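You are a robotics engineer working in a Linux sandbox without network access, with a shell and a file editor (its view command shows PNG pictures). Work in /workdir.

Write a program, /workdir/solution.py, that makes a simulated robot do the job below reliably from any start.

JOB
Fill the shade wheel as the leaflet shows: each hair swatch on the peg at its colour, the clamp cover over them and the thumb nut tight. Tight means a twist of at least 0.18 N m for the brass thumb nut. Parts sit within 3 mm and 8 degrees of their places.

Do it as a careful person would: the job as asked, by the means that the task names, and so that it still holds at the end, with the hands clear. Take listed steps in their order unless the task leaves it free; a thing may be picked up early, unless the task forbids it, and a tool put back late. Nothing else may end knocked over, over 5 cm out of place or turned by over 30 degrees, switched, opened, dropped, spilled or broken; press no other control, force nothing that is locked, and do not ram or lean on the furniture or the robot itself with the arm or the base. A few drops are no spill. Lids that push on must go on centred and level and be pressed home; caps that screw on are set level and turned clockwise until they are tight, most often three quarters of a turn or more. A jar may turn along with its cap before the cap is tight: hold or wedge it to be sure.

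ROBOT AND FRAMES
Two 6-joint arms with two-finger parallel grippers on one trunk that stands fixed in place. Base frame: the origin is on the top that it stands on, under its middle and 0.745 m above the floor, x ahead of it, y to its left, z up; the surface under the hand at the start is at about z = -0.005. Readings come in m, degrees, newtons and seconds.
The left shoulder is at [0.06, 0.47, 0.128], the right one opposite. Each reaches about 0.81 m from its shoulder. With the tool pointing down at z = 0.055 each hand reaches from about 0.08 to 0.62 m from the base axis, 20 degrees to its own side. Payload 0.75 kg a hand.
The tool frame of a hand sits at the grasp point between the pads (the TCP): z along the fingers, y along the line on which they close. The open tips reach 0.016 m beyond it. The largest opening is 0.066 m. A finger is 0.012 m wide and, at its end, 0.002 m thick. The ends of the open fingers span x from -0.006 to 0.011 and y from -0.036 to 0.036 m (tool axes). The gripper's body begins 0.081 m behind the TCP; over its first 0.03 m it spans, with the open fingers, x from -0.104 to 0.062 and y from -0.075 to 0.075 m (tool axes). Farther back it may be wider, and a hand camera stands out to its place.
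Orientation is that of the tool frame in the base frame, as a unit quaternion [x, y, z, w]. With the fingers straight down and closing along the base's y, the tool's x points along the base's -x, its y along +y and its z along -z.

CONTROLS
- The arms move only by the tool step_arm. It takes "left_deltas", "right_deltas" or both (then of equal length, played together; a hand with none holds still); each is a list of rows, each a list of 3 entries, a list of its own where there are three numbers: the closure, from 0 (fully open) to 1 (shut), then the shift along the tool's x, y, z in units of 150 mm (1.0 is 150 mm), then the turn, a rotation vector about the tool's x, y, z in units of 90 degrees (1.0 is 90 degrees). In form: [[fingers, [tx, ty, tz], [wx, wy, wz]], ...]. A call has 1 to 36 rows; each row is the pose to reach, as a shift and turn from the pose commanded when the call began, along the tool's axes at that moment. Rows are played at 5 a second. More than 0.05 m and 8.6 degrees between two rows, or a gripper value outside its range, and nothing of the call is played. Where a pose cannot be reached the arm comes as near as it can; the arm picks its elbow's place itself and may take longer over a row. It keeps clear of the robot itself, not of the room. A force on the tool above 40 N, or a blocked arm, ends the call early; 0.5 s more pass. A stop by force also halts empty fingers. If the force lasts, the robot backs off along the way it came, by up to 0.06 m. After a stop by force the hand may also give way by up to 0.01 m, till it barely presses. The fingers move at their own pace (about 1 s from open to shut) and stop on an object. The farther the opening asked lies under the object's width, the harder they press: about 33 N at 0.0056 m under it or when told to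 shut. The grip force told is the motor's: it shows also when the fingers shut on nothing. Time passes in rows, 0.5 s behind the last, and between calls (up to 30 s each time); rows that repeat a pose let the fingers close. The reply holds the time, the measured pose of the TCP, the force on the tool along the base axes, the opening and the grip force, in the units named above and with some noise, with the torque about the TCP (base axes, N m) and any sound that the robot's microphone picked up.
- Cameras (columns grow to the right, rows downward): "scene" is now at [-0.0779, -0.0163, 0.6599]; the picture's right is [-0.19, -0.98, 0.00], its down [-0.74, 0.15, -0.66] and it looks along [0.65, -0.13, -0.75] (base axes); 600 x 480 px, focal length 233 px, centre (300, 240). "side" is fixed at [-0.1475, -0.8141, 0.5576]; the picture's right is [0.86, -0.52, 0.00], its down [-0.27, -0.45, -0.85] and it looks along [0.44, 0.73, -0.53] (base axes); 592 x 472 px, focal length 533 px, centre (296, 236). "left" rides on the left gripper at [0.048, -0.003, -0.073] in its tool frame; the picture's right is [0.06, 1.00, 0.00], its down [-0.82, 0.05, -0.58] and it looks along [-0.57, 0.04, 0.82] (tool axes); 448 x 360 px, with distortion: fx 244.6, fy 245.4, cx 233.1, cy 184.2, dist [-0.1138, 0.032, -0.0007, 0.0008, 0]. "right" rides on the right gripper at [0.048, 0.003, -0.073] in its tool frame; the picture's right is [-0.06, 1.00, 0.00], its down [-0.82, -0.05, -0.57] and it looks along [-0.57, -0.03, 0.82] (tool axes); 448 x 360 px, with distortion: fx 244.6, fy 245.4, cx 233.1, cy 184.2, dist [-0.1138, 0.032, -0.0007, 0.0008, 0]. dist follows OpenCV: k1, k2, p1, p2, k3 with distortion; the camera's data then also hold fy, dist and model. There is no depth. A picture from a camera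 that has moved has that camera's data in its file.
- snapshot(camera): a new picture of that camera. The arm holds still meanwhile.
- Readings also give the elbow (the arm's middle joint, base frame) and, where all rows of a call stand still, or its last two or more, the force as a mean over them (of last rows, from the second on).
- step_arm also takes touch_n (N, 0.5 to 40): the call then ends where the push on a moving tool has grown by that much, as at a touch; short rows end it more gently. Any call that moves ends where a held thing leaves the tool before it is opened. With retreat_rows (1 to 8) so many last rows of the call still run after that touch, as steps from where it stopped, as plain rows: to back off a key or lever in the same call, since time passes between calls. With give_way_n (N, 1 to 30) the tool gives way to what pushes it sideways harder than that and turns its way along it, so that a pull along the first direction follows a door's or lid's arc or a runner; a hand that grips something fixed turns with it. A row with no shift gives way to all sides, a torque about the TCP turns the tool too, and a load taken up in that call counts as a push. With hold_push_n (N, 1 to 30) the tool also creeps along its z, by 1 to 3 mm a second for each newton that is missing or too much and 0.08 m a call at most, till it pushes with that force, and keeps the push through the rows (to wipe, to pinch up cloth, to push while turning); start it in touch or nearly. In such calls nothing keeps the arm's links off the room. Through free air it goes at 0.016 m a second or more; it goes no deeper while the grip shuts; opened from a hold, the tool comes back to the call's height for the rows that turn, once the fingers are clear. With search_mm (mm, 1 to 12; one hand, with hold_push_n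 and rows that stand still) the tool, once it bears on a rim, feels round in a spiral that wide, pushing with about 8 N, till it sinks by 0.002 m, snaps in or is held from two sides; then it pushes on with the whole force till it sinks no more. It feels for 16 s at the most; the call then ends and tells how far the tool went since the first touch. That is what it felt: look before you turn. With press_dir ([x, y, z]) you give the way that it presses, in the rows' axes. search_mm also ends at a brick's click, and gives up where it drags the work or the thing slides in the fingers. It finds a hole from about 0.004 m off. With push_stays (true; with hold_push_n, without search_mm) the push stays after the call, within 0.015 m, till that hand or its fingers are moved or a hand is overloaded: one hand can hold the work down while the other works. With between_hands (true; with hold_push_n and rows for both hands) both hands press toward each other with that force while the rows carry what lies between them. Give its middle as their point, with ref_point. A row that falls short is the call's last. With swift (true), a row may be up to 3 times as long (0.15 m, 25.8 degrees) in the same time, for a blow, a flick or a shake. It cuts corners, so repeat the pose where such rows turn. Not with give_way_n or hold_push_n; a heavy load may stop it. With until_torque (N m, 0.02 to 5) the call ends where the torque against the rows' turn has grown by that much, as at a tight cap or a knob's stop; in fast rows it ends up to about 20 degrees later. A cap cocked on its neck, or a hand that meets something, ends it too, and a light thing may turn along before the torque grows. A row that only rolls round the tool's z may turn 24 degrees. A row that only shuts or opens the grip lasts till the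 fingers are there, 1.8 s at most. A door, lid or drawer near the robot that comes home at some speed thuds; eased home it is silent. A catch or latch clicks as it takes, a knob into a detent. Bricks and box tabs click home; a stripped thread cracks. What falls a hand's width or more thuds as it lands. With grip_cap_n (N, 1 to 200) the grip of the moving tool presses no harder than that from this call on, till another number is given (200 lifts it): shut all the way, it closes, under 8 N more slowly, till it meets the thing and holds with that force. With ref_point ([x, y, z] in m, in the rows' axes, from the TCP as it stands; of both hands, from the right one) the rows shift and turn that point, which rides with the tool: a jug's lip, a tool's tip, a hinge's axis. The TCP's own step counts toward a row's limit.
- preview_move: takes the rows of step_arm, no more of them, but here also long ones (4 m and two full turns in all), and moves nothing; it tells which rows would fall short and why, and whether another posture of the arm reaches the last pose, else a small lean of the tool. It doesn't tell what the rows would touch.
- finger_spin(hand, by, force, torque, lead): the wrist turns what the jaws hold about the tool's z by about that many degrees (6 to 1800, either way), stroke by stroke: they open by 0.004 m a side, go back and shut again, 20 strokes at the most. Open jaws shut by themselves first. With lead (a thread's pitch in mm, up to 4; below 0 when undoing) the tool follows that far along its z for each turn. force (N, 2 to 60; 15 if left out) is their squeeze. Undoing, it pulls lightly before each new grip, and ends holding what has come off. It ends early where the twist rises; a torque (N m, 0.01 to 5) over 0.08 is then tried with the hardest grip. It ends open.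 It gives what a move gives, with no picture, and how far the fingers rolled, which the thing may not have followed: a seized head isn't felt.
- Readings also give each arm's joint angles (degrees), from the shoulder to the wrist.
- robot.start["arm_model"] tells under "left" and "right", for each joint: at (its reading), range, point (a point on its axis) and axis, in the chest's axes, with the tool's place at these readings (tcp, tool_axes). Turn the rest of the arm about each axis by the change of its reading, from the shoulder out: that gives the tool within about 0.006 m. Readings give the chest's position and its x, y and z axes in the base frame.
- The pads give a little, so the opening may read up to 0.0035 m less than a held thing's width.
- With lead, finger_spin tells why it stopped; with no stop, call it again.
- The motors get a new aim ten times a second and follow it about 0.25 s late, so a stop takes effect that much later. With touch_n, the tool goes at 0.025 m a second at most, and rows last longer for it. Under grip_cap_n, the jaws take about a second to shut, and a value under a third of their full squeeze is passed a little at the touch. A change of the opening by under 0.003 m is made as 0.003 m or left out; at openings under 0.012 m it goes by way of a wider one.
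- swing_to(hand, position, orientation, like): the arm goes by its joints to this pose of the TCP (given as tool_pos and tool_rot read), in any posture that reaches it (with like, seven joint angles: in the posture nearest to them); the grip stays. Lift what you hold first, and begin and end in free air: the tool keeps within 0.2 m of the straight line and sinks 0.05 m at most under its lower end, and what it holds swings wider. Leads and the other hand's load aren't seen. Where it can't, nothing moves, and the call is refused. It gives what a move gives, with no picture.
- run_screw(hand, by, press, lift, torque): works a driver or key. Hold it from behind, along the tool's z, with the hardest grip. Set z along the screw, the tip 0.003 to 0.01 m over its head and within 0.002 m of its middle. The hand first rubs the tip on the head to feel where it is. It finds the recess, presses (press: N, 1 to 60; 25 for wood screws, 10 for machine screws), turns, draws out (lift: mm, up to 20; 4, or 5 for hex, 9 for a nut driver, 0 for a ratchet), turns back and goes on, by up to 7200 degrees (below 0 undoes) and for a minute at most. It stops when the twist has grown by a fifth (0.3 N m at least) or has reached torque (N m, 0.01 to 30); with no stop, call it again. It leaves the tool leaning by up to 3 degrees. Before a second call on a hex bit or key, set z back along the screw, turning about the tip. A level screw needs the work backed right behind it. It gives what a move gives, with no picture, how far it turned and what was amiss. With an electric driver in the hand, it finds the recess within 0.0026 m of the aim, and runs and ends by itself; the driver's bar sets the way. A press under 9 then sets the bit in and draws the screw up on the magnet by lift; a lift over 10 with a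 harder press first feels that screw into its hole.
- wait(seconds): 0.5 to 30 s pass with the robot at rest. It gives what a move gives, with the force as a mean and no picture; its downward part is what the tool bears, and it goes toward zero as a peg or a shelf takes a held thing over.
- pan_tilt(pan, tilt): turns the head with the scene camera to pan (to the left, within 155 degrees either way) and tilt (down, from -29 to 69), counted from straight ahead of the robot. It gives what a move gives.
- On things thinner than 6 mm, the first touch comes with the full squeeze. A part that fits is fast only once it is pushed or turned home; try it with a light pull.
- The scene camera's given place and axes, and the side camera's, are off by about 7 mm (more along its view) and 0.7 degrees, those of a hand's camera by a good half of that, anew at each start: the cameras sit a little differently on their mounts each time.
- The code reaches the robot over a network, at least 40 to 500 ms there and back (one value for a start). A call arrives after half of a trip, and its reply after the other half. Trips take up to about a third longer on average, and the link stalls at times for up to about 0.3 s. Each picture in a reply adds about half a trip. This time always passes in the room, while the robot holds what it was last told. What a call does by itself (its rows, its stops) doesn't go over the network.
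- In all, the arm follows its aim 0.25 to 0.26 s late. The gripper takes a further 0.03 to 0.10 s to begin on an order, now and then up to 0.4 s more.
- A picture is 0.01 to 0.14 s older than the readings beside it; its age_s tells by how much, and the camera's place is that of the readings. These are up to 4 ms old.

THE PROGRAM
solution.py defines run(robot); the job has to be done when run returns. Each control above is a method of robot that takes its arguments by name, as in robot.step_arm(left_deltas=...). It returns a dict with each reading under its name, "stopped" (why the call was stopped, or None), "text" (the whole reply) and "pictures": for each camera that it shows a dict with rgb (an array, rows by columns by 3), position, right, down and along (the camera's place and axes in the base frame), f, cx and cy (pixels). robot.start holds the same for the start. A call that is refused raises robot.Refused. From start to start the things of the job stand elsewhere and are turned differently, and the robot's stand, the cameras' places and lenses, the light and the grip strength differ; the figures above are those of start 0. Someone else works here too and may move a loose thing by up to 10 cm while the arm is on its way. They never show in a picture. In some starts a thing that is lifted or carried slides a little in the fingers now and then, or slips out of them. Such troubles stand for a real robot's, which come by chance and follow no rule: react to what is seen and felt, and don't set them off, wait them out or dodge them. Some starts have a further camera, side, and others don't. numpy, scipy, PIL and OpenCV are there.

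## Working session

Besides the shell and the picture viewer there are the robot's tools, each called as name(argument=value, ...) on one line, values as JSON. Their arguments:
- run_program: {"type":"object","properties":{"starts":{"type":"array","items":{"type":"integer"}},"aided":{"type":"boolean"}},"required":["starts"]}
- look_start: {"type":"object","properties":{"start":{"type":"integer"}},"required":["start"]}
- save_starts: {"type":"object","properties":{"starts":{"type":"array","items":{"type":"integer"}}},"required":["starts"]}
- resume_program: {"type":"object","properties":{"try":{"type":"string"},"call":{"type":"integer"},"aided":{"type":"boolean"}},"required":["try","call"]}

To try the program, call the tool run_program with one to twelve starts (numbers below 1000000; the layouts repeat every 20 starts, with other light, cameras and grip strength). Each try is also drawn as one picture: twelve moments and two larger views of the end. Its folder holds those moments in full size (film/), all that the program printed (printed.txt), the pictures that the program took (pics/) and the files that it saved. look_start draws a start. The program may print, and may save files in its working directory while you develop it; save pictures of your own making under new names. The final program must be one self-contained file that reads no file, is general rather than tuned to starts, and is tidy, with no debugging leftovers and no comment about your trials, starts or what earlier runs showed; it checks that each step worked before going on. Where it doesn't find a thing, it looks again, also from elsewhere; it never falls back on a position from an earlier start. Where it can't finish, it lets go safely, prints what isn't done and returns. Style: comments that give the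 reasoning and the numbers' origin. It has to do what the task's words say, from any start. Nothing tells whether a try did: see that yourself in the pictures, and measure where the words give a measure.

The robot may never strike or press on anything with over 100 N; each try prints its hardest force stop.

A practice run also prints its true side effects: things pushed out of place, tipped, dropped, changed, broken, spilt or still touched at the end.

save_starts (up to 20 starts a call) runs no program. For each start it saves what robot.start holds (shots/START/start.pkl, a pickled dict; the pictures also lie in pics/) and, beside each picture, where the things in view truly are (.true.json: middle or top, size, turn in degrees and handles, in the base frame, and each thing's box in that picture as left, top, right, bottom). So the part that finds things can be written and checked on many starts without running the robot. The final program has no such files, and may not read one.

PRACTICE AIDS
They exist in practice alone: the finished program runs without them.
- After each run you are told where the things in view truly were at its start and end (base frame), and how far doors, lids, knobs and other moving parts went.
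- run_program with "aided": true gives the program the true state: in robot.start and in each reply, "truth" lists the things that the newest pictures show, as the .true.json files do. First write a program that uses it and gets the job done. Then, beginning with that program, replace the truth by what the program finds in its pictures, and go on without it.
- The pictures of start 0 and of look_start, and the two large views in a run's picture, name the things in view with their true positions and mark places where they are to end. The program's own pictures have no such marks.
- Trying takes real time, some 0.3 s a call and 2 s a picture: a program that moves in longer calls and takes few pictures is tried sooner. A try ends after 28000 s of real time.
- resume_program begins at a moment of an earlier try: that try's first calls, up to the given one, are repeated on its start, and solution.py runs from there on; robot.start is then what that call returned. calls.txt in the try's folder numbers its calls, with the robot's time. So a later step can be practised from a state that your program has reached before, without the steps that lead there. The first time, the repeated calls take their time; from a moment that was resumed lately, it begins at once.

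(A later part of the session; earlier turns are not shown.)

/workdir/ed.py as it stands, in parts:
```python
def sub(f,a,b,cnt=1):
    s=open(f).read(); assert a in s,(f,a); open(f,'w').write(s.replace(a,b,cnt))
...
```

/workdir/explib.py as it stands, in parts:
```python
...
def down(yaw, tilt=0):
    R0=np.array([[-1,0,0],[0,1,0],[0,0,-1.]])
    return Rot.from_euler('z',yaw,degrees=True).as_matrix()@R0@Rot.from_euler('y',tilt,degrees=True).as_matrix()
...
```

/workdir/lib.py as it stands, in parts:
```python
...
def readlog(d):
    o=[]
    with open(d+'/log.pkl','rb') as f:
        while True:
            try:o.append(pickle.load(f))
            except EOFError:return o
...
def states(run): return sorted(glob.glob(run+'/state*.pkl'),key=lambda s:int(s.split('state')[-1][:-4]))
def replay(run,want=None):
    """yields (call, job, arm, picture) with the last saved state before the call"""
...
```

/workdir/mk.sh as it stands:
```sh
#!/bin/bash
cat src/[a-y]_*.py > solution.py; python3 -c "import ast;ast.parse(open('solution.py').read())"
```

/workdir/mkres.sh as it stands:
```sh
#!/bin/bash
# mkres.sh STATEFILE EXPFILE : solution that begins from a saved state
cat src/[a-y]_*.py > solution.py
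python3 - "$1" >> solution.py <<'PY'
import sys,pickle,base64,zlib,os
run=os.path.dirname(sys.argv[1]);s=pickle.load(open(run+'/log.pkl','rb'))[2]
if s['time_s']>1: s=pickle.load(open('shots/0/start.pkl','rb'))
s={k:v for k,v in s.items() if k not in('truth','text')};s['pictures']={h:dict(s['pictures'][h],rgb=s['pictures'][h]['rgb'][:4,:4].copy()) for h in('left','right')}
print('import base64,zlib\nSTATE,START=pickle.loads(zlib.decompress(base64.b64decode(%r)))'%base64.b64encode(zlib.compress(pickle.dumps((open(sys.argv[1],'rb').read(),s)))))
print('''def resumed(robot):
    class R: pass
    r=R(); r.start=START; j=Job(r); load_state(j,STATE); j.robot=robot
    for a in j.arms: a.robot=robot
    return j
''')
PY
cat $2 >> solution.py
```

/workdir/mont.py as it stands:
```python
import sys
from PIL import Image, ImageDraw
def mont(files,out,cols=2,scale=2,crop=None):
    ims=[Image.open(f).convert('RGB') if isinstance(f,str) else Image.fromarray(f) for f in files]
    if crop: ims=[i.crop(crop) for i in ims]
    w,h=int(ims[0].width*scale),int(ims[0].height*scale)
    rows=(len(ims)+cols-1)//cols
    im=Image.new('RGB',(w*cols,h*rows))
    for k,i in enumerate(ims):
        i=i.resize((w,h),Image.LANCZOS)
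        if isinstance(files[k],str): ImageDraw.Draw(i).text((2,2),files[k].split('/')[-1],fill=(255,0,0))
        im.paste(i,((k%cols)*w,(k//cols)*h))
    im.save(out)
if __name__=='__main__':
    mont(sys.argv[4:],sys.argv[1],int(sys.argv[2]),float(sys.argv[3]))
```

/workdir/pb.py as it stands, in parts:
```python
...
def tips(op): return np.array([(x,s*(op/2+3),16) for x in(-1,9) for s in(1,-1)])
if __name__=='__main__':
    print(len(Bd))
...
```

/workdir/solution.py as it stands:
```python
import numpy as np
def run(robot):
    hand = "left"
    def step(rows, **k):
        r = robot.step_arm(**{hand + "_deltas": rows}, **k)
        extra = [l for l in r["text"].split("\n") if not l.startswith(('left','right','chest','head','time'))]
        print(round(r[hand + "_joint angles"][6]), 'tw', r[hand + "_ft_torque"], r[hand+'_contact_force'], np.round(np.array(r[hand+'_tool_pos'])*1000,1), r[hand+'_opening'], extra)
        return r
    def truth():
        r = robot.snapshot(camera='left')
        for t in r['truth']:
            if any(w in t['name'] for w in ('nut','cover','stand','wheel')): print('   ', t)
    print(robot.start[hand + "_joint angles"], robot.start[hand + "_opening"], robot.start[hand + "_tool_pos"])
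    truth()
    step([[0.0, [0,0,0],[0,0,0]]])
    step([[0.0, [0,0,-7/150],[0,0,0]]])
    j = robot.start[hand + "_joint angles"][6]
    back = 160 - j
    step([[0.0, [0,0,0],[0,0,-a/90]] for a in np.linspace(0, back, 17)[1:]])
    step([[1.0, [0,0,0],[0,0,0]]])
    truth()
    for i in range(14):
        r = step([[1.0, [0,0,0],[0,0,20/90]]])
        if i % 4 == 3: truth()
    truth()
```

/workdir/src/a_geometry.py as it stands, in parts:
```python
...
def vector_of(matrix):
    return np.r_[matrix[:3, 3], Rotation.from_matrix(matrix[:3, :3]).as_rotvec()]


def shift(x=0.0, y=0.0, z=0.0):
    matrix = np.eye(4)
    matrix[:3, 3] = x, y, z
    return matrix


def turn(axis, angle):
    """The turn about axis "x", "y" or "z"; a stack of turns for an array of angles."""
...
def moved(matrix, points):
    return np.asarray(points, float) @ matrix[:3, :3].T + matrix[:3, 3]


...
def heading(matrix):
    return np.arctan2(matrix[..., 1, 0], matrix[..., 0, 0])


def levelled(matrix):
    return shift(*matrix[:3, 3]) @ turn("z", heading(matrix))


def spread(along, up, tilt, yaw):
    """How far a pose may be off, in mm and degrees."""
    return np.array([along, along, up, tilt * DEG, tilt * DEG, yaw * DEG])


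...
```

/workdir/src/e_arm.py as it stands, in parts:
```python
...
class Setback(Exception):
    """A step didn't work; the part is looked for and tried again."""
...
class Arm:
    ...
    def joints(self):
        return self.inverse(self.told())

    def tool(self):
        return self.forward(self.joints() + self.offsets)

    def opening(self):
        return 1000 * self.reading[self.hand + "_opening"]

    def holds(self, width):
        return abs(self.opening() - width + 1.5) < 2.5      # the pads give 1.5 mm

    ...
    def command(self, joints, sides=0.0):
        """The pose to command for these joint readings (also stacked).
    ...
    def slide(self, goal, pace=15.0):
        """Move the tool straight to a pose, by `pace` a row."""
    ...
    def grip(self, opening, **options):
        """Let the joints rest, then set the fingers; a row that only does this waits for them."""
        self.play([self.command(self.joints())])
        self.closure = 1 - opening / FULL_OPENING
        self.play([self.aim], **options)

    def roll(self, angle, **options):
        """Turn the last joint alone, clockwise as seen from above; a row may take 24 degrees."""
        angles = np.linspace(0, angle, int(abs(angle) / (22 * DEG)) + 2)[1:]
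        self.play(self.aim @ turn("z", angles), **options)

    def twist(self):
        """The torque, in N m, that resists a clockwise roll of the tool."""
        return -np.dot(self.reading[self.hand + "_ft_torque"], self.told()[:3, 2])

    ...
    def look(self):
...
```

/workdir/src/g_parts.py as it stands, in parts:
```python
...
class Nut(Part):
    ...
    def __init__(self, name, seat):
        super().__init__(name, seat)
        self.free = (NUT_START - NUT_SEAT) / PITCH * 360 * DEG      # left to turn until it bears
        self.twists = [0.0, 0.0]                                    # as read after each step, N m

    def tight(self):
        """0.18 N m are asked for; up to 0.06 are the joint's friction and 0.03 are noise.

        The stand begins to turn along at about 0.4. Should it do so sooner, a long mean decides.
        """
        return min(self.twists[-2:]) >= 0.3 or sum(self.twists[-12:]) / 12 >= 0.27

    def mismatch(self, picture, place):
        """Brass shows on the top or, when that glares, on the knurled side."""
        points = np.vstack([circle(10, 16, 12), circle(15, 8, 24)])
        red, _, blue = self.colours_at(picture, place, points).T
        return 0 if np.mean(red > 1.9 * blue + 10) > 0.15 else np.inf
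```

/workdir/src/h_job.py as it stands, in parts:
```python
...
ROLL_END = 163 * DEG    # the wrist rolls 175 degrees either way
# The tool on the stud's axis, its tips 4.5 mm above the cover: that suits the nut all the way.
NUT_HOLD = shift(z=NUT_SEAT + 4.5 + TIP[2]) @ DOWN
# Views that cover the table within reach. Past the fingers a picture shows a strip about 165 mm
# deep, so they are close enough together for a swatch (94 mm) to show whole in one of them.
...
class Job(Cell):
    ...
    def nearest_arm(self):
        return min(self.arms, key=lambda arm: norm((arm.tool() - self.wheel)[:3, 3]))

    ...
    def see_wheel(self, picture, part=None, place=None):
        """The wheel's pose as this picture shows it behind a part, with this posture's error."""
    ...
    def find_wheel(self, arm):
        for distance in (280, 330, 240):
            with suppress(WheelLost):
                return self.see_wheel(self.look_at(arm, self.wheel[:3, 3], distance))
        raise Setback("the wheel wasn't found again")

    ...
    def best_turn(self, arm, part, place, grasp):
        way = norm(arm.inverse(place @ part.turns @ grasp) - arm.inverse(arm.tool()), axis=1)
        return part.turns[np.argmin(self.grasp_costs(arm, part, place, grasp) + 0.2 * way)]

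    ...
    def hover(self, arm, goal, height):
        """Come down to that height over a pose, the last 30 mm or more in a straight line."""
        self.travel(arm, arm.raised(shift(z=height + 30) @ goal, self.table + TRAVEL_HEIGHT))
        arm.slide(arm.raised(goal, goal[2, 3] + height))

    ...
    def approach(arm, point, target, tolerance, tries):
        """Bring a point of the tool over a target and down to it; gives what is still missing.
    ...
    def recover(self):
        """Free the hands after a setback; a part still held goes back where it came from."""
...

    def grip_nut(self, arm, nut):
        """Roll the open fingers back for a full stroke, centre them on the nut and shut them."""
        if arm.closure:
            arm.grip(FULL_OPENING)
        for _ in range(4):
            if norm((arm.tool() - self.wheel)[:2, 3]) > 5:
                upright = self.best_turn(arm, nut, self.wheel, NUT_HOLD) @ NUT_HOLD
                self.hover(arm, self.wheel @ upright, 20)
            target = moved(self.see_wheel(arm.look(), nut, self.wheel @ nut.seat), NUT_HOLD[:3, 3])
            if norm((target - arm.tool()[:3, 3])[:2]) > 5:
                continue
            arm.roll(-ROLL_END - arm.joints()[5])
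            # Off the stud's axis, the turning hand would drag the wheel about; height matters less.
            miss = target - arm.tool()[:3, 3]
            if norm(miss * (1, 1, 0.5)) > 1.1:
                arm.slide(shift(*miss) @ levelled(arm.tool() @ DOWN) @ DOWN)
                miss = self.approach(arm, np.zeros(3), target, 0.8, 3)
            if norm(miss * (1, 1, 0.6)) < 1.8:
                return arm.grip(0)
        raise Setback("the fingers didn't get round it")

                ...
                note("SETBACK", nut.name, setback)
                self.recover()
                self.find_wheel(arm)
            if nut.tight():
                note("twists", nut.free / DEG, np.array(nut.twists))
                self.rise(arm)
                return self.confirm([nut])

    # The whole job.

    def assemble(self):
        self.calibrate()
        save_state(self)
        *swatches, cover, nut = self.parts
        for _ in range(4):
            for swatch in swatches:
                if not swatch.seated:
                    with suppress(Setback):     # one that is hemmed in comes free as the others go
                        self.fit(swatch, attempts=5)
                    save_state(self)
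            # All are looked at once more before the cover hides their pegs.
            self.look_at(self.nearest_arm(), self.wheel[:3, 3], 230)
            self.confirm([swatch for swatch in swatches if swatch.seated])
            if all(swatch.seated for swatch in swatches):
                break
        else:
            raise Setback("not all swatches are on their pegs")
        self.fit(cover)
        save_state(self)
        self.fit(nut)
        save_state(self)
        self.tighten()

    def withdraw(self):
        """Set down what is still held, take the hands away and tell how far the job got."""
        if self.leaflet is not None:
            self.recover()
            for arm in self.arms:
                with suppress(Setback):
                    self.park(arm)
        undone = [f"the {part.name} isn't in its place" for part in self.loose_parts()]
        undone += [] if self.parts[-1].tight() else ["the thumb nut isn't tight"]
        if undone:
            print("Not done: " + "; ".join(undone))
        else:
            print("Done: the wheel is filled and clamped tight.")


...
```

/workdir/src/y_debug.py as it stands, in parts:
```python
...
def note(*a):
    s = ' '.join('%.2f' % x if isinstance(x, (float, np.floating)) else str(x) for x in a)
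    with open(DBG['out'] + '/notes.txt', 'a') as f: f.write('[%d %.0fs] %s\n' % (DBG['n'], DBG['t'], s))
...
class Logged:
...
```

```bash
cd /workdir && grep -v leaflet runs/039_start3050/printed.txt | cut -c1-190 | head -24
```

```text
[59.9, 37.7, 0.0, 62.2, -0.1, 81.8, -51.5] 0.0294 [0.3207, 0.0201, 0.0779]
    {'name': 'shade wheel stand', 'centre': [0.319, 0.017, 0.034], 'size': [0.184, 0.184, 0.078], 'yaw': -20.0, 'tilt': 0, 'foot_top_z': [-0.005, 0.073]}
    {'name': 'clamp cover', 'centre': [0.319, 0.016, 0.055], 'size': [0.086, 0.086, 0.016], 'yaw': -168.0, 'tilt': 0, 'foot_top_z': [0.047, 0.063]}
    {'name': 'brass thumb nut', 'centre': [0.319, 0.017, 0.077], 'size': [0.032, 0.032, 0.016], 'yaw': 176.0, 'tilt': 0, 'foot_top_z': [0.069, 0.085]}
-53 tw [0.07, -0.09, 0.05] [2.4, 0.6, -3.9] [325.4  20.   78. ] 0.065 []
-53 tw [-0.51, -0.69, 0.01] [-11.8, 23.0, -15.7] [321.9  21.7  78.1] 0.0658 []
158 tw [0.0, -0.07, -0.04] [2.5, -6.5, -2.0] [319.   18.8  80.9] 0.0659 []
158 tw [0.23, 0.09, -0.02] [3.0, 3.2, -0.9] [325.3  26.1  82.6] 0.0 []
    {'name': 'shade wheel stand', 'centre': [0.325, -0.004, 0.035], 'size': [0.184, 0.184, 0.078], 'yaw': 37.0, 'tilt': 1, 'foot_top_z': [-0.006, 0.075]}
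    {'name': 'clamp cover', 'centre': [0.326, -0.005, 0.056], 'size': [0.086, 0.086, 0.016], 'yaw': -86.0, 'tilt': 1, 'foot_top_z': [0.047, 0.064]}
    {'name': 'brass thumb nut', 'centre': [0.326, -0.005, 0.077], 'size': [0.032, 0.032, 0.016], 'yaw': -54.0, 'tilt': 1, 'foot_top_z': [0.069, 0.086]}
139 tw [0.25, 0.36, 0.16] [-1.5, 15.0, -5.0] [327.4  27.3  82.6] 0.0 []
120 tw [0.17, 0.35, 0.17] [3.6, 8.2, -1.3] [330.4  29.2  82.7] 0.0 []
99 tw [0.11, -0.02, 0.04] [1.5, 10.3, -2.2] [330.9  28.2  82.8] 0.0 []
79 tw [0.26, 0.3, 0.04] [2.7, -0.3, -0.3] [323.   22.8  83.2] 0.0 []
    {'name': 'shade wheel stand', 'centre': [0.325, -0.004, 0.034], 'size': [0.184, 0.184, 0.078], 'yaw': 37.0, 'tilt': 0, 'foot_top_z': [-0.005, 0.073]}
    {'name': 'clamp cover', 'centre': [0.325, -0.005, 0.055], 'size': [0.086, 0.086, 0.016], 'yaw': -86.0, 'tilt': 0, 'foot_top_z': [0.047, 0.063]}
    {'name': 'brass thumb nut', 'centre': [0.325, -0.004, 0.077], 'size': [0.032, 0.032, 0.016], 'yaw': -23.0, 'tilt': 0, 'foot_top_z': [0.069, 0.085]}
59 tw [-0.28, -0.13, 0.04] [-7.9, 18.6, -6.4] [323.5  22.8  83.7] 0.0 []
39 tw [-0.02, 0.15, 0.06] [-3.1, 13.4, -4.6] [326.3  24.6  83.8] 0.0 []
19 tw [-0.15, 0.12, 0.11] [-0.4, 12.2, -2.6] [327.8  25.4  83.8] 0.0 []
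-1 tw [0.17, 0.2, 0.06] [1.6, 6.1, -0.5] [326.   23.8  84.7] 0.0 []
    {'name': 'shade wheel stand', 'centre': [0.325, -0.004, 0.034], 'size': [0.184, 0.184, 0.078], 'yaw': 37.0, 'tilt': 0, 'foot_top_z': [-0.005, 0.073]}
    {'name': 'clamp cover', 'centre': [0.325, -0.005, 0.055], 'size': [0.086, 0.086, 0.016], 'yaw': -86.0, 'tilt': 0, 'foot_top_z': [0.047, 0.063]}
```

```bash
cd /workdir && python3 - <<'EOF'
from lib import *
L=readlog('runs/038_start3050')
for i in range(466,492):
    n,k,r=L[i]
    if n=='snapshot': print(i,n);continue
    rows=k.get('left_deltas')
    print(i,n,rows and rows[-1][0],np.array(r['left_tool_pos'])*1000,r['left_opening'],r['left_joint angles'],r['left_ft_torque'])
EOF
cat > x_p2.py <<'EOF'
def run(robot):
    robot = Logged(robot); j = resumed(robot)
    for a in j.arms: a.reading = robot.start; a.aim = None; a.closure = 0
    arm = j.arms[0]; nut = j.parts[-1]
    def truth(tag):
        p = arm.look(); T = robot.truth
        try: w = j.see_wheel(p, nut, j.wheel @ nut.seat); rel = vector_of(inv(w) @ arm.tool() @ DOWN @ turn('z', -heading(inv(w) @ arm.tool() @ DOWN))) / U
        except Setback: rel = None
        print(tag, round(arm.joints()[5] / DEG), 'tw %.2f' % arm.twist(), arm.reading['left_contact_force'], 'open %.1f' % arm.opening(), rel[:5] if rel is not None else None,
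              [(T[n]['yaw'], T[n]['tilt']) for n in ('shade wheel stand', 'clamp cover', 'brass thumb nut')], T['shade wheel stand']['centre'][:2], T['brass thumb nut']['centre'][2])
    truth('start')
    arm.aim = arm.command(arm.joints()); arm.closure = 1
    for i in range(14):
        arm.roll(20 * DEG); truth('roll')
EOF
./mkres.sh runs/038_start3050/state462.pkl x_p2.py
```

```text
466 swing_to None [318.10  18.90 148.30] 0.0656 [60.1, 35.3, 0.0, 53.0, 0.4, 92.3, 7.6] [-0.07, -0.09, -0.02]
467 step_arm 0.0 [319.50  15.90 102.70] 0.0656 [60.1, 37.2, 0.0, 58.2, 0.4, 85.9, 7.7] [0.31, 0.2, -0.06]
468 snapshot
469 step_arm 0.0 [318.30  16.70  98.20] 0.0656 [60.2, 37.3, 0.0, 59.0, 0.3, 85.3, 162.3] [0.32, 0.08, 0.0]
470 step_arm 0.0 [318.00  15.80  84.20] 0.0656 [60.2, 37.7, 0.0, 60.9, 0.4, 82.7, 162.6] [0.35, 0.11, 0.01]
471 step_arm 0.0 [315.70  15.30  84.20] 0.0656 [60.5, 37.4, 0.0, 61.5, 0.3, 82.4, 162.9] [0.2, 0.24, -0.04]
472 step_arm 0.0 [315.90  16.20  81.90] 0.0656 [60.4, 37.4, 0.0, 62.0, 0.3, 81.9, 162.8] [-0.25, -0.14, 0.04]
473 step_arm 0.0 [316.40  17.30  81.90] 0.0656 [60.4, 37.4, 0.0, 62.0, 0.3, 82.0, 162.8] [0.25, 0.12, 0.03]
474 step_arm 0.0 [316.60  17.70  81.80] 0.0656 [60.4, 37.4, 0.0, 62.0, 0.2, 82.1, 162.8] [-0.34, -0.08, -0.01]
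475 step_arm 1.0 [316.90  17.80  81.80] 0.0307 [60.3, 37.4, 0.0, 62.0, 0.2, 82.1, 162.8] [0.22, 0.1, -0.06]
476 step_arm 1.0 [315.30  17.70  81.40] 0.0307 [60.4, 37.3, 0.0, 62.2, 0.3, 82.2, -162.3] [-0.17, -0.24, 0.05]
477 step_arm 1.0 [315.30  17.70  81.40] 0.0307 [60.5, 37.3, 0.0, 62.2, 0.3, 82.1, -162.4] [-0.31, -0.09, -0.08]
478 step_arm 0.0 [315.50  18.00  81.40] 0.0658 [60.5, 37.3, 0.0, 62.2, 0.2, 82.2, -162.3] [-0.35, -0.11, 0.03]
479 snapshot
480 step_arm 0.0 [315.40  17.40  81.20] 0.0658 [60.4, 37.3, 0.0, 62.2, 0.3, 82.0, 162.4] [0.25, 0.15, 0.02]
481 step_arm 0.0 [316.40  15.40  83.10] 0.0658 [60.4, 37.3, 0.0, 61.8, 0.5, 81.8, 162.3] [0.34, 0.08, 0.0]
482 step_arm 0.0 [316.10  16.10  81.80] 0.0658 [60.4, 37.0, 0.0, 62.6, 0.4, 81.1, 162.2] [0.28, 0.22, -0.01]
483 step_arm 0.0 [316.80  15.20  81.60] 0.0658 [60.4, 37.0, 0.0, 62.7, 0.4, 80.7, 162.2] [-0.01, -0.08, 0.02]
484 step_arm 1.0 [315.80  16.10  81.40] 0.031 [60.4, 37.0, 0.0, 62.7, 0.4, 81.1, 162.3] [-0.05, 0.11, 0.0]
485 step_arm 1.0 [314.60  16.70  81.10] 0.031 [60.5, 37.1, 0.0, 62.7, 0.4, 81.4, -162.1] [0.16, -0.19, 0.05]
486 step_arm 1.0 [314.60  16.70  81.00] 0.031 [60.5, 37.1, 0.0, 62.7, 0.4, 81.4, -162.4] [0.42, 0.21, -0.07]
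487 step_arm 0.0 [315.00  16.90  81.00] 0.0659 [60.5, 37.1, 0.0, 62.7, 0.3, 81.4, -161.9] [-0.35, -0.11, 0.01]
488 snapshot
489 step_arm 0.0 [314.60  16.10  82.40] 0.0659 [60.5, 37.1, 0.0, 62.4, 0.4, 81.6, 162.2] [0.29, 0.17, -0.01]
490 step_arm 0.0 [313.20  19.10  77.90] 0.0659 [60.5, 37.1, 0.0, 63.3, 0.3, 81.4, 162.2] [-0.01, 0.1, 0.07]
491 step_arm 0.0 [314.00  18.20  81.60] 0.0659 [60.5, 37.2, 0.0, 62.4, 0.3, 82.2, 162.2] [-0.05, 0.01, -0.04]
```

resume_program(try="035_start3050", call=519, aided=true)

```text
start 3050: the program ran to its end; ended at 766 s after 29 calls; force stops 0; side effects: sw cover is still touched; sw nut is still touched; picture: runs/040_start3050/film.png
truly, at the start (base frame, m): shade wheel stand middle [0.315, 0.013, 0.034], turned -12.0 degrees; red hair swatch middle [0.236, -0.236, 0.012], turned 0.0 degrees; orange hair swatch middle [0.236, -0.386, 0.012], turned 0.0 degrees; yellow hair swatch middle [0.228, 0.289, 0.012], turned -9.0 degrees; green hair swatch middle [0.236, -0.436, 0.012], turned 0.0 degrees; teal hair swatch middle [0.251, 0.438, 0.012], turned -9.0 degrees; blue hair swatch middle [0.212, 0.191, 0.012], turned -9.0 degrees; purple hair swatch middle [0.236, -0.286, 0.012], turned 0.0 degrees; pink hair swatch middle [0.235, 0.339, 0.012], turned -9.0 degrees; white hair swatch middle [0.236, -0.186, 0.012], turned 0.0 degrees; grey hair swatch middle [0.236, -0.336, 0.012], turned 0.0 degrees; brown hair swatch middle [0.243, 0.388, 0.012], turned -9.0 degrees; black hair swatch middle [0.22, 0.24, 0.012], turned -9.0 degrees; clamp cover middle [0.34, 0.237, 0.009], turned -99.0 degrees; brass thumb nut middle [0.342, -0.223, 0.009], turned 163.0 degrees; shade wheel leaflet middle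 [0.573, -0.008, 0.128], turned -91.0 degrees
truly, at the end (base frame, m): shade wheel stand middle [0.322, 0.017, 0.034], turned -68.0 degrees; red hair swatch middle [0.394, 0.046, 0.043], turned 22.0 degrees; orange hair swatch middle [0.398, 0.006, 0.043], turned -8.0 degrees; yellow hair swatch middle [0.382, -0.031, 0.043], turned -38.0 degrees; green hair swatch middle [0.351, -0.054, 0.043], turned -67.0 degrees; teal hair swatch middle [0.31, -0.059, 0.043], turned -99.0 degrees; blue hair swatch middle [0.274, -0.043, 0.043], turned -129.0 degrees; purple hair swatch middle [0.25, -0.011, 0.043], turned -158.0 degrees; pink hair swatch middle [0.245, 0.029, 0.043], turned 171.0 degrees; white hair swatch middle [0.261, 0.065, 0.043], turned 142.0 degrees; grey hair swatch middle [0.293, 0.089, 0.043], turned 112.0 degrees; brown hair swatch middle [0.333, 0.093, 0.043], turned 81.0 degrees; black hair swatch middle [0.37, 0.077, 0.043], turned 51.0 degrees; clamp cover middle [0.321, 0.017, 0.055], turned 168.0 degrees; brass thumb nut middle [0.322, 0.017, 0.077], turned 112.0 degrees; shade wheel leaflet middle [0.573, -0.008, 0.128], turned -91.0 degrees
start -162 tw 0.03 [-7.7, 10.8, -0.7] open 29.4 [ 0.38  0.50 40.69  0.45 -0.17] [(-12.0, 0), (-104.0, 0), (31.0, 0)] [0.315, 0.013] 0.077
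roll -143 tw 0.10 [-1.1, -0.6, -1.0] open 29.4 [-0.32  0.03 40.51  0.25 -0.19] [(-13.0, 0), (-105.0, 0), (11.0, 0)] [0.315, 0.014] 0.077
roll -123 tw 0.05 [-0.4, 0.2, -0.2] open 29.4 [ 0.22  0.26 40.53  0.19 -0.34] [(-13.0, 0), (-105.0, 0), (-9.0, 0)] [0.315, 0.014] 0.077
roll -103 tw 0.04 [1.8, -2.4, 0.2] open 29.4 [ 0.17  0.08 40.39  0.41 -0.19] [(-14.0, 0), (-111.0, 0), (-29.0, 0)] [0.316, 0.015] 0.077
roll -84 tw 0.13 [-0.6, 3.3, -5.5] open 29.4 [ 0.03 -0.15 40.62  0.23 -0.40] [(-14.0, 0), (-116.0, 0), (-49.0, 0)] [0.316, 0.015] 0.077
roll -63 tw 0.09 [-8.8, 15.6, -11.5] open 29.4 [-0.15 -0.49 40.50  0.49 -0.33] [(-17.0, 0), (-119.0, 0), (-69.0, 0)] [0.317, 0.015] 0.077
roll -44 tw 0.18 [2.2, -3.5, -2.1] open 29.4 [-0.01 -0.44 40.73  0.47 -0.34] [(-17.0, 0), (-122.0, 0), (-89.0, 0)] [0.317, 0.015] 0.077
roll -24 tw 0.22 [-4.6, 9.5, -6.6] open 29.4 [-0.32 -0.28 40.61  0.33 -0.47] [(-18.0, 0), (-122.0, 0), (-109.0, 0)] [0.317, 0.016] 0.077
roll -4 tw 0.11 [-2.1, 2.6, -1.1] open 29.4 [-0.29 -0.47 40.31  0.30 -0.73] [(-18.0, 0), (-124.0, 0), (-129.0, 0)] [0.317, 0.016] 0.077
roll 16 tw 0.36 [-7.9, 15.2, 0.0] open 29.4 [-0.01 -0.24 40.38  0.43 -0.95] [(-22.0, 0), (-133.0, 0), (-148.0, 0)] [0.317, 0.017] 0.077
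roll 36 tw 0.31 [0.0, -0.4, 0.9] open 29.4 [-0.32 -0.02 40.37  0.31 -0.98] [(-23.0, 0), (-134.0, 0), (-168.0, 0)] [0.318, 0.018] 0.077
roll 57 tw 0.13 [4.3, -2.7, 0.7] open 29.4 [-0.94 -0.40 40.48  0.15 -0.88] [(-25.0, 1), (-137.0, 1), (171.0, 1)] [0.319, 0.018] 0.077
roll 76 tw 0.19 [7.2, -6.7, -0.4] open 29.4 None [(-39.0, 0), (-155.0, 0), (152.0, 0)] [0.322, 0.018] 0.077
roll 96 tw 0.27 [4.7, -2.2, -0.6] open 29.6 [-0.08 -0.16 40.48 -0.15 -0.42] [(-50.0, 0), (-172.0, 0), (132.0, 0)] [0.322, 0.018] 0.077
roll 116 tw 0.23 [6.1, -4.2, -0.9] open 29.4 None [(-68.0, 0), (168.0, 0), (112.0, 0)] [0.322, 0.017] 0.077
```

```bash
cd /workdir && sed -n '/^def spread/,/^$/p' src/*.py | head -30; sed -n '/^class Fit/,$p' src/c_vision.py; ls -d runs/03[48]* runs/02[5-9]* runs/03[01]*
```

```text
def spread(along, up, tilt, yaw):
    """How far a pose may be off, in mm and degrees."""
    return np.array([along, along, up, tilt * DEG, tilt * DEG, yaw * DEG])

def spread_in_fingers(slide, tip):
    """The same for a held part: the fingers fix it sideways, but it may slide and tip in them."""
    return np.array([slide, 0.7, slide, DEG, tip * DEG, DEG])

class Fit:
    """The pose near `guess` at which a shape's edges lie on those of the pictures.

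    `spread` is how far the guess may be off, along and about its own axes. Given the camera's
    `mount`, the pose is in the tool's frame. `support` is the share of the visible elements that
    found an edge, `count` their number, and `information` the inverse covariance of the pose.
    """

    def __init__(self, shape, pictures, guess, spread, mount=None):
        self.shape, self.pose, self.spread = shape, guess, np.asarray(spread, float)
        self.views = [(picture, inv(picture.camera if mount is None else mount))
                      for picture in pictures]
        self.support, self.count, self.information = 0.0, 0, np.zeros((6, 6))
        slopes = self.measure(1)[0]
        if len(slopes) < 12:
            return
        reach = 2.5 * np.percentile(norm(slopes * self.spread, axis=1), 90)
        self.search(int(np.clip(reach, 4, 40)))
        for reach in (4, 2, 2):
            self.refine(guess, reach)

    def measure(self, reach):
        found = []
        for picture, to_camera in self.views:
            pixels, normals, slopes, ink, play = visible_edges(
                picture, self.shape, to_camera @ self.pose)
            found.append((slopes, edge_profiles(picture, pixels, normals, ink, reach), play))
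        return [np.concatenate(column) for column in zip(*found)]

    def search(self, reach):
        """Try random poses, ever closer round the best, on ever sharper profiles."""
        slopes, profiles, _ = self.measure(reach)
        random, best = np.random.default_rng(0), np.zeros((1, 6))
        for width in (1.0, 0.5, 0.3, 0.15, 0.08):
            tries = best[random.integers(len(best), size=1000)]
            tries = np.vstack([best, tries + width * random.normal(size=(1000, 6))])
            slack = 1 + 2 * int(width * reach / 4 + 1)
            blurred = cv2.blur(cv2.dilate(profiles ** 3, np.ones((1, slack))), (slack, 1))
            columns = np.rint(2 * (tries * self.spread) @ slopes.T).astype(int) + 2 * reach
            scores = blurred[np.arange(len(slopes)), np.clip(columns, 0, 4 * reach)].mean(1)
            best = tries[np.argsort(0.004 * np.sum(tries ** 2, 1) - scores)[:12]]
        self.pose = self.pose @ pose(best[0] * self.spread)

    def refine(self, guess, reach):
        """Least squares on the nearest edges, with little weight for those that don't agree."""
        slopes, profiles, play = self.measure(reach)
        steps = np.arange(-2 * reach, 2 * reach + 1) / 2
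        column = np.argmax((profiles * (1 - 0.3 * (steps / reach) ** 2))[:, 1:-1], 1) + 1
        before, peak, after = (profiles[np.arange(len(column)), column + i] for i in (-1, 0, 1))
        between = 0.5 * (before - after) / np.minimum(before - 2 * peak + after, -1e-9)
        offsets = steps[column] + np.clip(between, -1, 1) / 2
        real = (peak > 0.35) & (abs(between) < 1.5)
        noise = np.hypot(0.4, play)     # px; generous, as neighbouring elements err together
        prior, drift = np.diag(self.spread ** -2), vector_of(inv(guess) @ self.pose)
        step = np.zeros(6)
        for _ in range(8):
            misses = (offsets - slopes @ step) / noise
            weights = real / noise ** 2 / (1 + (misses / (0.7 * reach)) ** 2) ** 2
            self.information = (slopes.T * weights) @ slopes
            step = np.linalg.solve(self.information + prior,
                                   (slopes.T * weights) @ offsets - prior @ drift)
        self.pose = self.pose @ pose(step)
        self.count = int(np.sum(real & (abs(misses) < 1.6)))
        self.support = self.count / max(len(real), 12)


runs/025_start26
runs/026_start35
runs/026_start37
runs/026_start38
runs/026_start39
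runs/026_start40
runs/026_start48
runs/027_start33
runs/027_start37
runs/028_start37
runs/029_start37
runs/030_start37
runs/031_start37
runs/034_start41
runs/034_start42
runs/034_start43
runs/034_start44
runs/034_start45
runs/034_start46
runs/038_start3050
```

```bash
cd /workdir && cat > nh.py <<'EOF'
from lib import *
import sys
from multiprocessing import Pool
def one(run):
    n0=int(states(run)[-1].split('state')[-1][:-4]);out=[]
    for i,j,a,p in replay(run,range(n0,n0+400)):
        nut=j.parts[-1];nut.seat=shift(z=NUT_SEAT)
        try: w=j.see_wheel(p,nut,j.wheel@nut.seat)
        except Setback: out.append('lost');continue
        g=w@shift(z=27)
        f=Fit(nut.shape,[p],g,spread(0.15,3,0.2,0.2))
        o=vector_of(inv(w)@f.pose)
        out.append('%.1f(%.2f,t%.0f)'%(o[2],f.support,(inv(w)@a.tool())[2,3]))
    return run[-9:]+' '+' '.join(out)
if __name__=='__main__':
    with Pool(6) as P:
        for s in P.imap(one,sys.argv[1:]): print(s)
EOF
python3 nh.py runs/026_start* runs/034* runs/038*
```

```text
6_start35 30.6(0.82,t94) 30.4(0.80,t95) 29.0(0.85,t43) 28.2(0.90,t43) 25.8(0.80,t45) 26.4(0.90,t44) 25.4(0.88,t44) 24.6(0.90,t43) 22.8(0.75,t102)
6_start37 32.0(0.93,t94) 30.5(0.90,t65) 29.1(0.88,t44) 28.3(0.97,t43) 27.3(0.93,t45) 26.3(0.80,t45) 25.5(0.90,t45) 24.6(0.95,t45) 24.2(0.82,t102)
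6_start38 29.6(0.90,t93) 29.5(0.93,t93) 29.7(0.90,t44) 28.7(0.90,t44) 27.8(0.95,t44) 26.9(0.93,t43) 26.1(0.95,t43) 25.2(0.90,t43) 23.8(0.85,t102)
6_start39 30.6(0.93,t95) 30.3(0.95,t64) 29.2(0.93,t43) 28.3(1.00,t43) 27.5(0.93,t43) 26.5(0.90,t43) 25.7(0.90,t44) 24.8(0.90,t44) 23.5(0.82,t101)
6_start40 29.9(0.85,t93) 30.0(0.80,t94) 29.5(0.90,t44) 28.6(0.95,t44) 27.7(0.90,t44) 26.8(0.93,t44) 25.9(0.97,t44) 25.1(0.95,t43) 23.9(0.90,t104)
6_start48 28.9(0.82,t93) 28.9(0.85,t93) 29.1(0.95,t43) 28.2(0.95,t43) 27.2(1.00,t44) 26.3(0.90,t44) 25.5(0.93,t43) 24.7(0.93,t43) 23.8(0.82,t101)
4_start41 30.5(0.88,t93) 30.6(0.90,t64) 29.5(0.95,t45) 28.5(0.85,t43) 27.8(0.85,t47) 27.1(0.95,t44) 26.1(0.90,t45) 25.5(0.95,t43) 23.6(0.82,t102)
4_start42 30.1(0.88,t96) 30.0(0.88,t96) 29.1(0.90,t43) 28.3(0.93,t43) 27.3(0.90,t42) 26.5(0.93,t44) 25.6(0.95,t43) 24.8(0.95,t44) 23.7(0.90,t102)
4_start43 29.9(0.85,t96) 29.8(0.88,t96) 29.3(0.95,t44) 28.5(0.90,t43) 27.5(0.93,t43) 26.7(0.90,t43) 25.8(0.95,t44) 25.0(0.97,t44) 24.2(0.90,t104)
4_start44 30.6(0.80,t94) 30.4(0.85,t94) 28.8(0.80,t44) 27.9(0.88,t43) 26.9(0.88,t43) 26.1(0.85,t43) 25.3(0.85,t43) 24.4(0.95,t44) 24.2(0.78,t102)
4_start45 28.7(0.85,t92) 29.5(0.90,t64) 28.9(0.93,t44) 28.0(0.90,t44) 27.0(0.80,t45) 26.2(0.93,t45) 25.4(0.90,t41) 24.6(0.85,t41) 23.1(0.80,t100)
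4_start46 28.0(0.72,t95) 30.2(0.93,t65) 29.3(0.90,t44) 28.3(0.90,t43) 27.5(0.93,t43) 26.5(0.93,t45) 25.7(0.90,t45) 24.8(0.93,t45) 23.1(0.95,t104)
start3050 28.7(0.88,t94) 28.9(0.72,t65) 30.0(0.88,t44) 28.9(0.85,t44) 28.0(0.88,t44) 27.1(0.82,t45) 26.3(0.90,t44) 25.6(0.90,t43) 23.8(0.80,t102)
```

```bash
cd /workdir && cat ed.py && rm -rf src_bak2 && cp -r src src_bak2 && python3 - <<'EOF'
from ed import *
sub(H,'''# The tool on the stud's axis, its tips 4.5 mm above the cover: that suits the nut all the way.
NUT_HOLD = shift(z=NUT_SEAT + 4.5 + TIP[2]) @ DOWN
''','''# The tool on the stud's axis, its tips 7.5 mm above the cover. It may settle 4 mm lower or 3 mm
# higher, and then still clears the cover and holds the nut (16 mm high) all the way down.
NUT_HOLD = shift(z=NUT_SEAT + 7.5 + TIP[2]) @ DOWN
''')
s=open(H).read()
a=s.index('    def grip_nut(self');b=s.index('    # The whole job.')
s=s[:a]+'''    def see_nut(self, arm, nut):
        """Measure the nut's height from between the open fingers; gives where to hold it."""
        if arm.closure:
            arm.grip(FULL_OPENING)
        if norm((arm.tool() - self.wheel @ NUT_HOLD)[:3, 3] * (1, 1, 0.2)) > 5:
            upright = self.best_turn(arm, nut, self.wheel, NUT_HOLD) @ NUT_HOLD
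            self.hover(arm, self.wheel @ upright, 17)
        picture = arm.look()
        wheel = self.see_wheel(picture, nut, self.wheel @ nut.seat)
        halfway = wheel @ shift(z=(NUT_START + NUT_SEAT) / 2)
        fit = Fit(nut.shape, [picture], halfway, spread(0.15, 3, 0.2, 0.2))     # along the stud
        note("NUT", (inv(wheel) @ fit.pose)[2, 3], fit.support, "tool", (inv(wheel) @ arm.tool())[:3, 3], nut.free / DEG)
        if fit.support < 0.5:
            raise Setback("it isn't seen on the stud")
        nut.seen_at((inv(wheel) @ fit.pose)[2, 3])
        return moved(wheel, NUT_HOLD[:3, 3])

    def centre(self, arm, target):
        """Roll the open fingers back for a full stroke and centre them; tells whether they are.

        Off the stud's axis, the turning hand would drag the wheel about; height matters less.
        """
        if norm((target - arm.tool()[:3, 3])[:2]) > 5:
            return False
        arm.roll(-ROLL_END - arm.joints()[5])
        miss = target - arm.tool()[:3, 3]
        if norm(miss * (1, 1, 0.5)) > 1.1:
            arm.slide(shift(*miss) @ levelled(arm.tool() @ DOWN) @ DOWN)
            miss = self.approach(arm, np.zeros(3), target, 0.8, 3)
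        return norm(miss * (1, 1, 0.6)) < 1.8

    @staticmethod
    def stroke(arm, nut):
        """Turn the nut as far as the wrist goes or until it resists, in ever smaller steps."""
        arm.grip(0)
        while arm.holds(nut.width):
            start = arm.joints()[5]
            if nut.resists() or start > ROLL_END - 4 * DEG:
                return
            # Once it bears, the twist grows by about 0.005 N m a degree.
            step = 4 * DEG if max(nut.twists[-2:]) > 0.15 else max(nut.free - 120 * DEG, 18 * DEG)
            guard = dict(until_torque=0.15) if step > 20 * DEG else {}
            try:
                arm.roll(min(step, ROLL_END - start), **guard)
            except Stopped:
                note("STOP roll")
                nut.free = 0.0
                arm.grip(0)
            nut.free -= arm.joints()[5] - start
            nut.twists.append(arm.twist())
        raise Setback("it isn't between the fingers")

    def tighten(self, nut):
        """Screw the nut down with the arm whose shoulder is nearer, until it resists hard enough
        and is then seen to sit on the cover."""
        for _ in range(30):     # it takes seven strokes
            arm = min(self.arms, key=lambda arm: norm(self.wheel[:3, 3] - arm.shoulder)
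                      + 10 * (arm is not self.nearest_arm()))
            try:
                target = self.see_nut(arm, nut)
                nut.tight = nut.resists()
                if nut.tight:
                    note("twists", nut.free / DEG, np.array(nut.twists))
                    return
                if self.centre(arm, target):
                    self.stroke(arm, nut)
            except Setback as setback:
                print(f"{nut.name}: {setback}")
                note("SETBACK", nut.name, setback)
                self.recover()
                self.find_wheel(arm)

'''+s[b:]
s=s.replace("        self.tighten()\n","        self.tighten(nut)\n").replace("self.parts[-1].tight() else","self.parts[-1].tight else")
open(H,'w').write(s)
sub(G,'''        self.twists = [0.0, 0.0]                                    # as read after each step, N m

    def tight(self):
''','''        self.twists = [0.0, 0.0]                                    # as read after each step, N m
        self.tight = False

    def seen_at(self, height):
        """Note its height on the stud, as measured to about 1 mm. While it stands clear of the
        cover, any twist felt so far came from something else."""
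        self.seat = shift(z=height)
        if height > NUT_SEAT + 2:
            self.twists = [0.0, 0.0]
            self.free = max(self.free, (height - 1.5 - NUT_SEAT) / PITCH * 360 * DEG)

    def resists(self):
''')
EOF
grep -n "tight" src/*.py; sed -n '/def rise/,/^$/p;/def park/,/^$/p' src/f_cell.py; ./mk.sh
```

```text
def sub(f,a,b,cnt=1):
    s=open(f).read(); assert a in s,(f,a); open(f,'w').write(s.replace(a,b,cnt))
def cut(f,a,b,new):
    s=open(f).read(); i=s.index(a); k=s.index(b,i) if b else len(s); open(f,'w').write(s[:i]+new+s[k:])
A,B,C,D,E,F,G,H=['src/'+n+'.py' for n in 'a_geometry b_shapes c_vision d_find e_arm f_cell g_parts h_job'.split()]
src/g_parts.py:133:        self.tight = False
src/h_job.py:485:    def tighten(self, nut):
src/h_job.py:493:                nut.tight = nut.resists()
src/h_job.py:494:                if nut.tight:
src/h_job.py:528:        self.tighten(nut)
src/h_job.py:538:        undone += [] if self.parts[-1].tight else ["the thumb nut isn't tight"]
src/h_job.py:542:            print("Done: the wheel is filled and clamped tight.")
    def rise(self, arm):
        """Go up to the height for travel, straight up at first to clear pins and neighbours."""
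        tool = arm.tool()
        if tool[2, 3] < self.table + TRAVEL_HEIGHT - 15:
            top = arm.raised(tool, self.table + TRAVEL_HEIGHT)
            if norm((top - tool)[:2, 3]) > 1:
                arm.slide(arm.raised(tool, tool[2, 3] + 20))
            arm.slide(top)

    def parking(arm):
        """Straight ahead of its shoulder, where the other arm never comes."""
        return shift(280, arm.shoulder[1], 220) @ DOWN

    def park(self, arm):
        if norm(arm.tool()[:3, 3] - self.parking(arm)[:3, 3]) > 70:
            self.cross(arm, self.parking(arm))
```

```bash
cd /workdir && cat > x_p3.py <<'EOF'
def run(robot):
    robot = Logged(robot); j = resumed(robot)
    for a in j.arms: a.reading = robot.start; a.aim = None; a.closure = 0
    arm = j.arms[0]; nut = j.parts[-1]
    arm.aim = arm.command(arm.joints()); arm.closure = 1
    j.stroke(arm, nut); print(np.array(nut.twists), nut.free / DEG, nut.resists())
    j.tighten(nut); j.withdraw()
    print(''.join(l for l in open('notes.txt') if '  at ' not in l and '] wheel' not in l))
EOF
./mkres.sh runs/038_start3050/state462.pkl x_p3.py
```

```text
(no output)
```

resume_program(try="035_start3050", call=519)

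```text
start 3050: the program ran to its end; ended at 912 s after 112 calls; force stops 0; side effects: none; picture: runs/041_start3050/film.png
truly, at the start (base frame, m): shade wheel stand middle [0.315, 0.013, 0.034], turned -12.0 degrees; red hair swatch middle [0.236, -0.236, 0.012], turned 0.0 degrees; orange hair swatch middle [0.236, -0.386, 0.012], turned 0.0 degrees; yellow hair swatch middle [0.228, 0.289, 0.012], turned -9.0 degrees; green hair swatch middle [0.236, -0.436, 0.012], turned 0.0 degrees; teal hair swatch middle [0.251, 0.438, 0.012], turned -9.0 degrees; blue hair swatch middle [0.212, 0.191, 0.012], turned -9.0 degrees; purple hair swatch middle [0.236, -0.286, 0.012], turned 0.0 degrees; pink hair swatch middle [0.235, 0.339, 0.012], turned -9.0 degrees; white hair swatch middle [0.236, -0.186, 0.012], turned 0.0 degrees; grey hair swatch middle [0.236, -0.336, 0.012], turned 0.0 degrees; brown hair swatch middle [0.243, 0.388, 0.012], turned -9.0 degrees; black hair swatch middle [0.22, 0.24, 0.012], turned -9.0 degrees; clamp cover middle [0.34, 0.237, 0.009], turned -99.0 degrees; brass thumb nut middle [0.342, -0.223, 0.009], turned 163.0 degrees; shade wheel leaflet middle [0.573, -0.008, 0.128], turned -91.0 degrees
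truly, at the end (base frame, m): shade wheel stand middle [0.327, 0.029, 0.034], turned -25.0 degrees; red hair swatch middle [0.36, 0.099, 0.043], turned 63.0 degrees; orange hair swatch middle [0.389, 0.075, 0.043], turned 38.0 degrees; yellow hair swatch middle [0.403, 0.036, 0.043], turned 5.0 degrees; green hair swatch middle [0.397, -0.002, 0.043], turned -24.0 degrees; teal hair swatch middle [0.372, -0.033, 0.043], turned -53.0 degrees; blue hair swatch middle [0.333, -0.048, 0.043], turned -85.0 degrees; purple hair swatch middle [0.295, -0.041, 0.043], turned -114.0 degrees; pink hair swatch middle [0.263, -0.014, 0.043], turned -147.0 degrees; white hair swatch middle [0.25, 0.024, 0.043], turned -177.0 degrees; grey hair swatch middle [0.257, 0.062, 0.043], turned 155.0 degrees; brown hair swatch middle [0.284, 0.093, 0.043], turned 123.0 degrees; black hair swatch middle [0.32, 0.106, 0.043], turned 94.0 degrees; clamp cover middle [0.327, 0.029, 0.055], turned -132.0 degrees; brass thumb nut middle [0.327, 0.029, 0.071], turned -31.0 degrees; green parts board middle [0.289, -0.311, 0.002], turned -90.0 degrees
[0.00 0.00 0.13 0.10 0.24 0.22 0.24 0.24 0.29 0.30 0.22 0.16 0.13 0.12 0.35 0.35] -168.08708347675696 True
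thumb nut: the wheel isn't where it was
Done: the wheel is filled and clamped tight.
[465 743s] STOP roll
[487 769s] SETBACK thumb nut the wheel isn't where it was
[493 779s] NUT 30.41 0.85 tool [-1.42 -0.03 66.17] -168.09
[504 797s] NUT 28.84 0.72 tool [ 0.26  0.05 49.47] 1443.89
[511 811s] NUT 27.90 0.88 tool [ 0.18 -0.08 48.75] 1119.39
[518 825s] NUT 27.05 0.90 tool [ 0.01  0.59 48.35] 794.13
[525 839s] NUT 26.14 0.88 tool [ 0.17  0.11 48.23] 469.28
[532 854s] NUT 25.27 0.88 tool [ 0.23  1.42 47.47] 144.88
[556 885s] NUT 24.44 0.88 tool [-0.13  0.79 48.64] -180.51
[572 907s] NUT 23.46 0.93 tool [ 0.55  0.42 46.07] -267.13
[572 907s] twists -267.13 [ 0.00  0.00  0.05  0.06  0.07  0.05  0.03  0.05  0.08  0.06  0.03  0.03  0.04  0.05  0.08  0.02  0.06 -0.01  0.07  0.06  0.08  0.01  0.03  0.11  0.20  0.25  0.25  0.34  0.32]
```

```bash
cd /workdir && ./mk.sh
```

```text
(no output)
```

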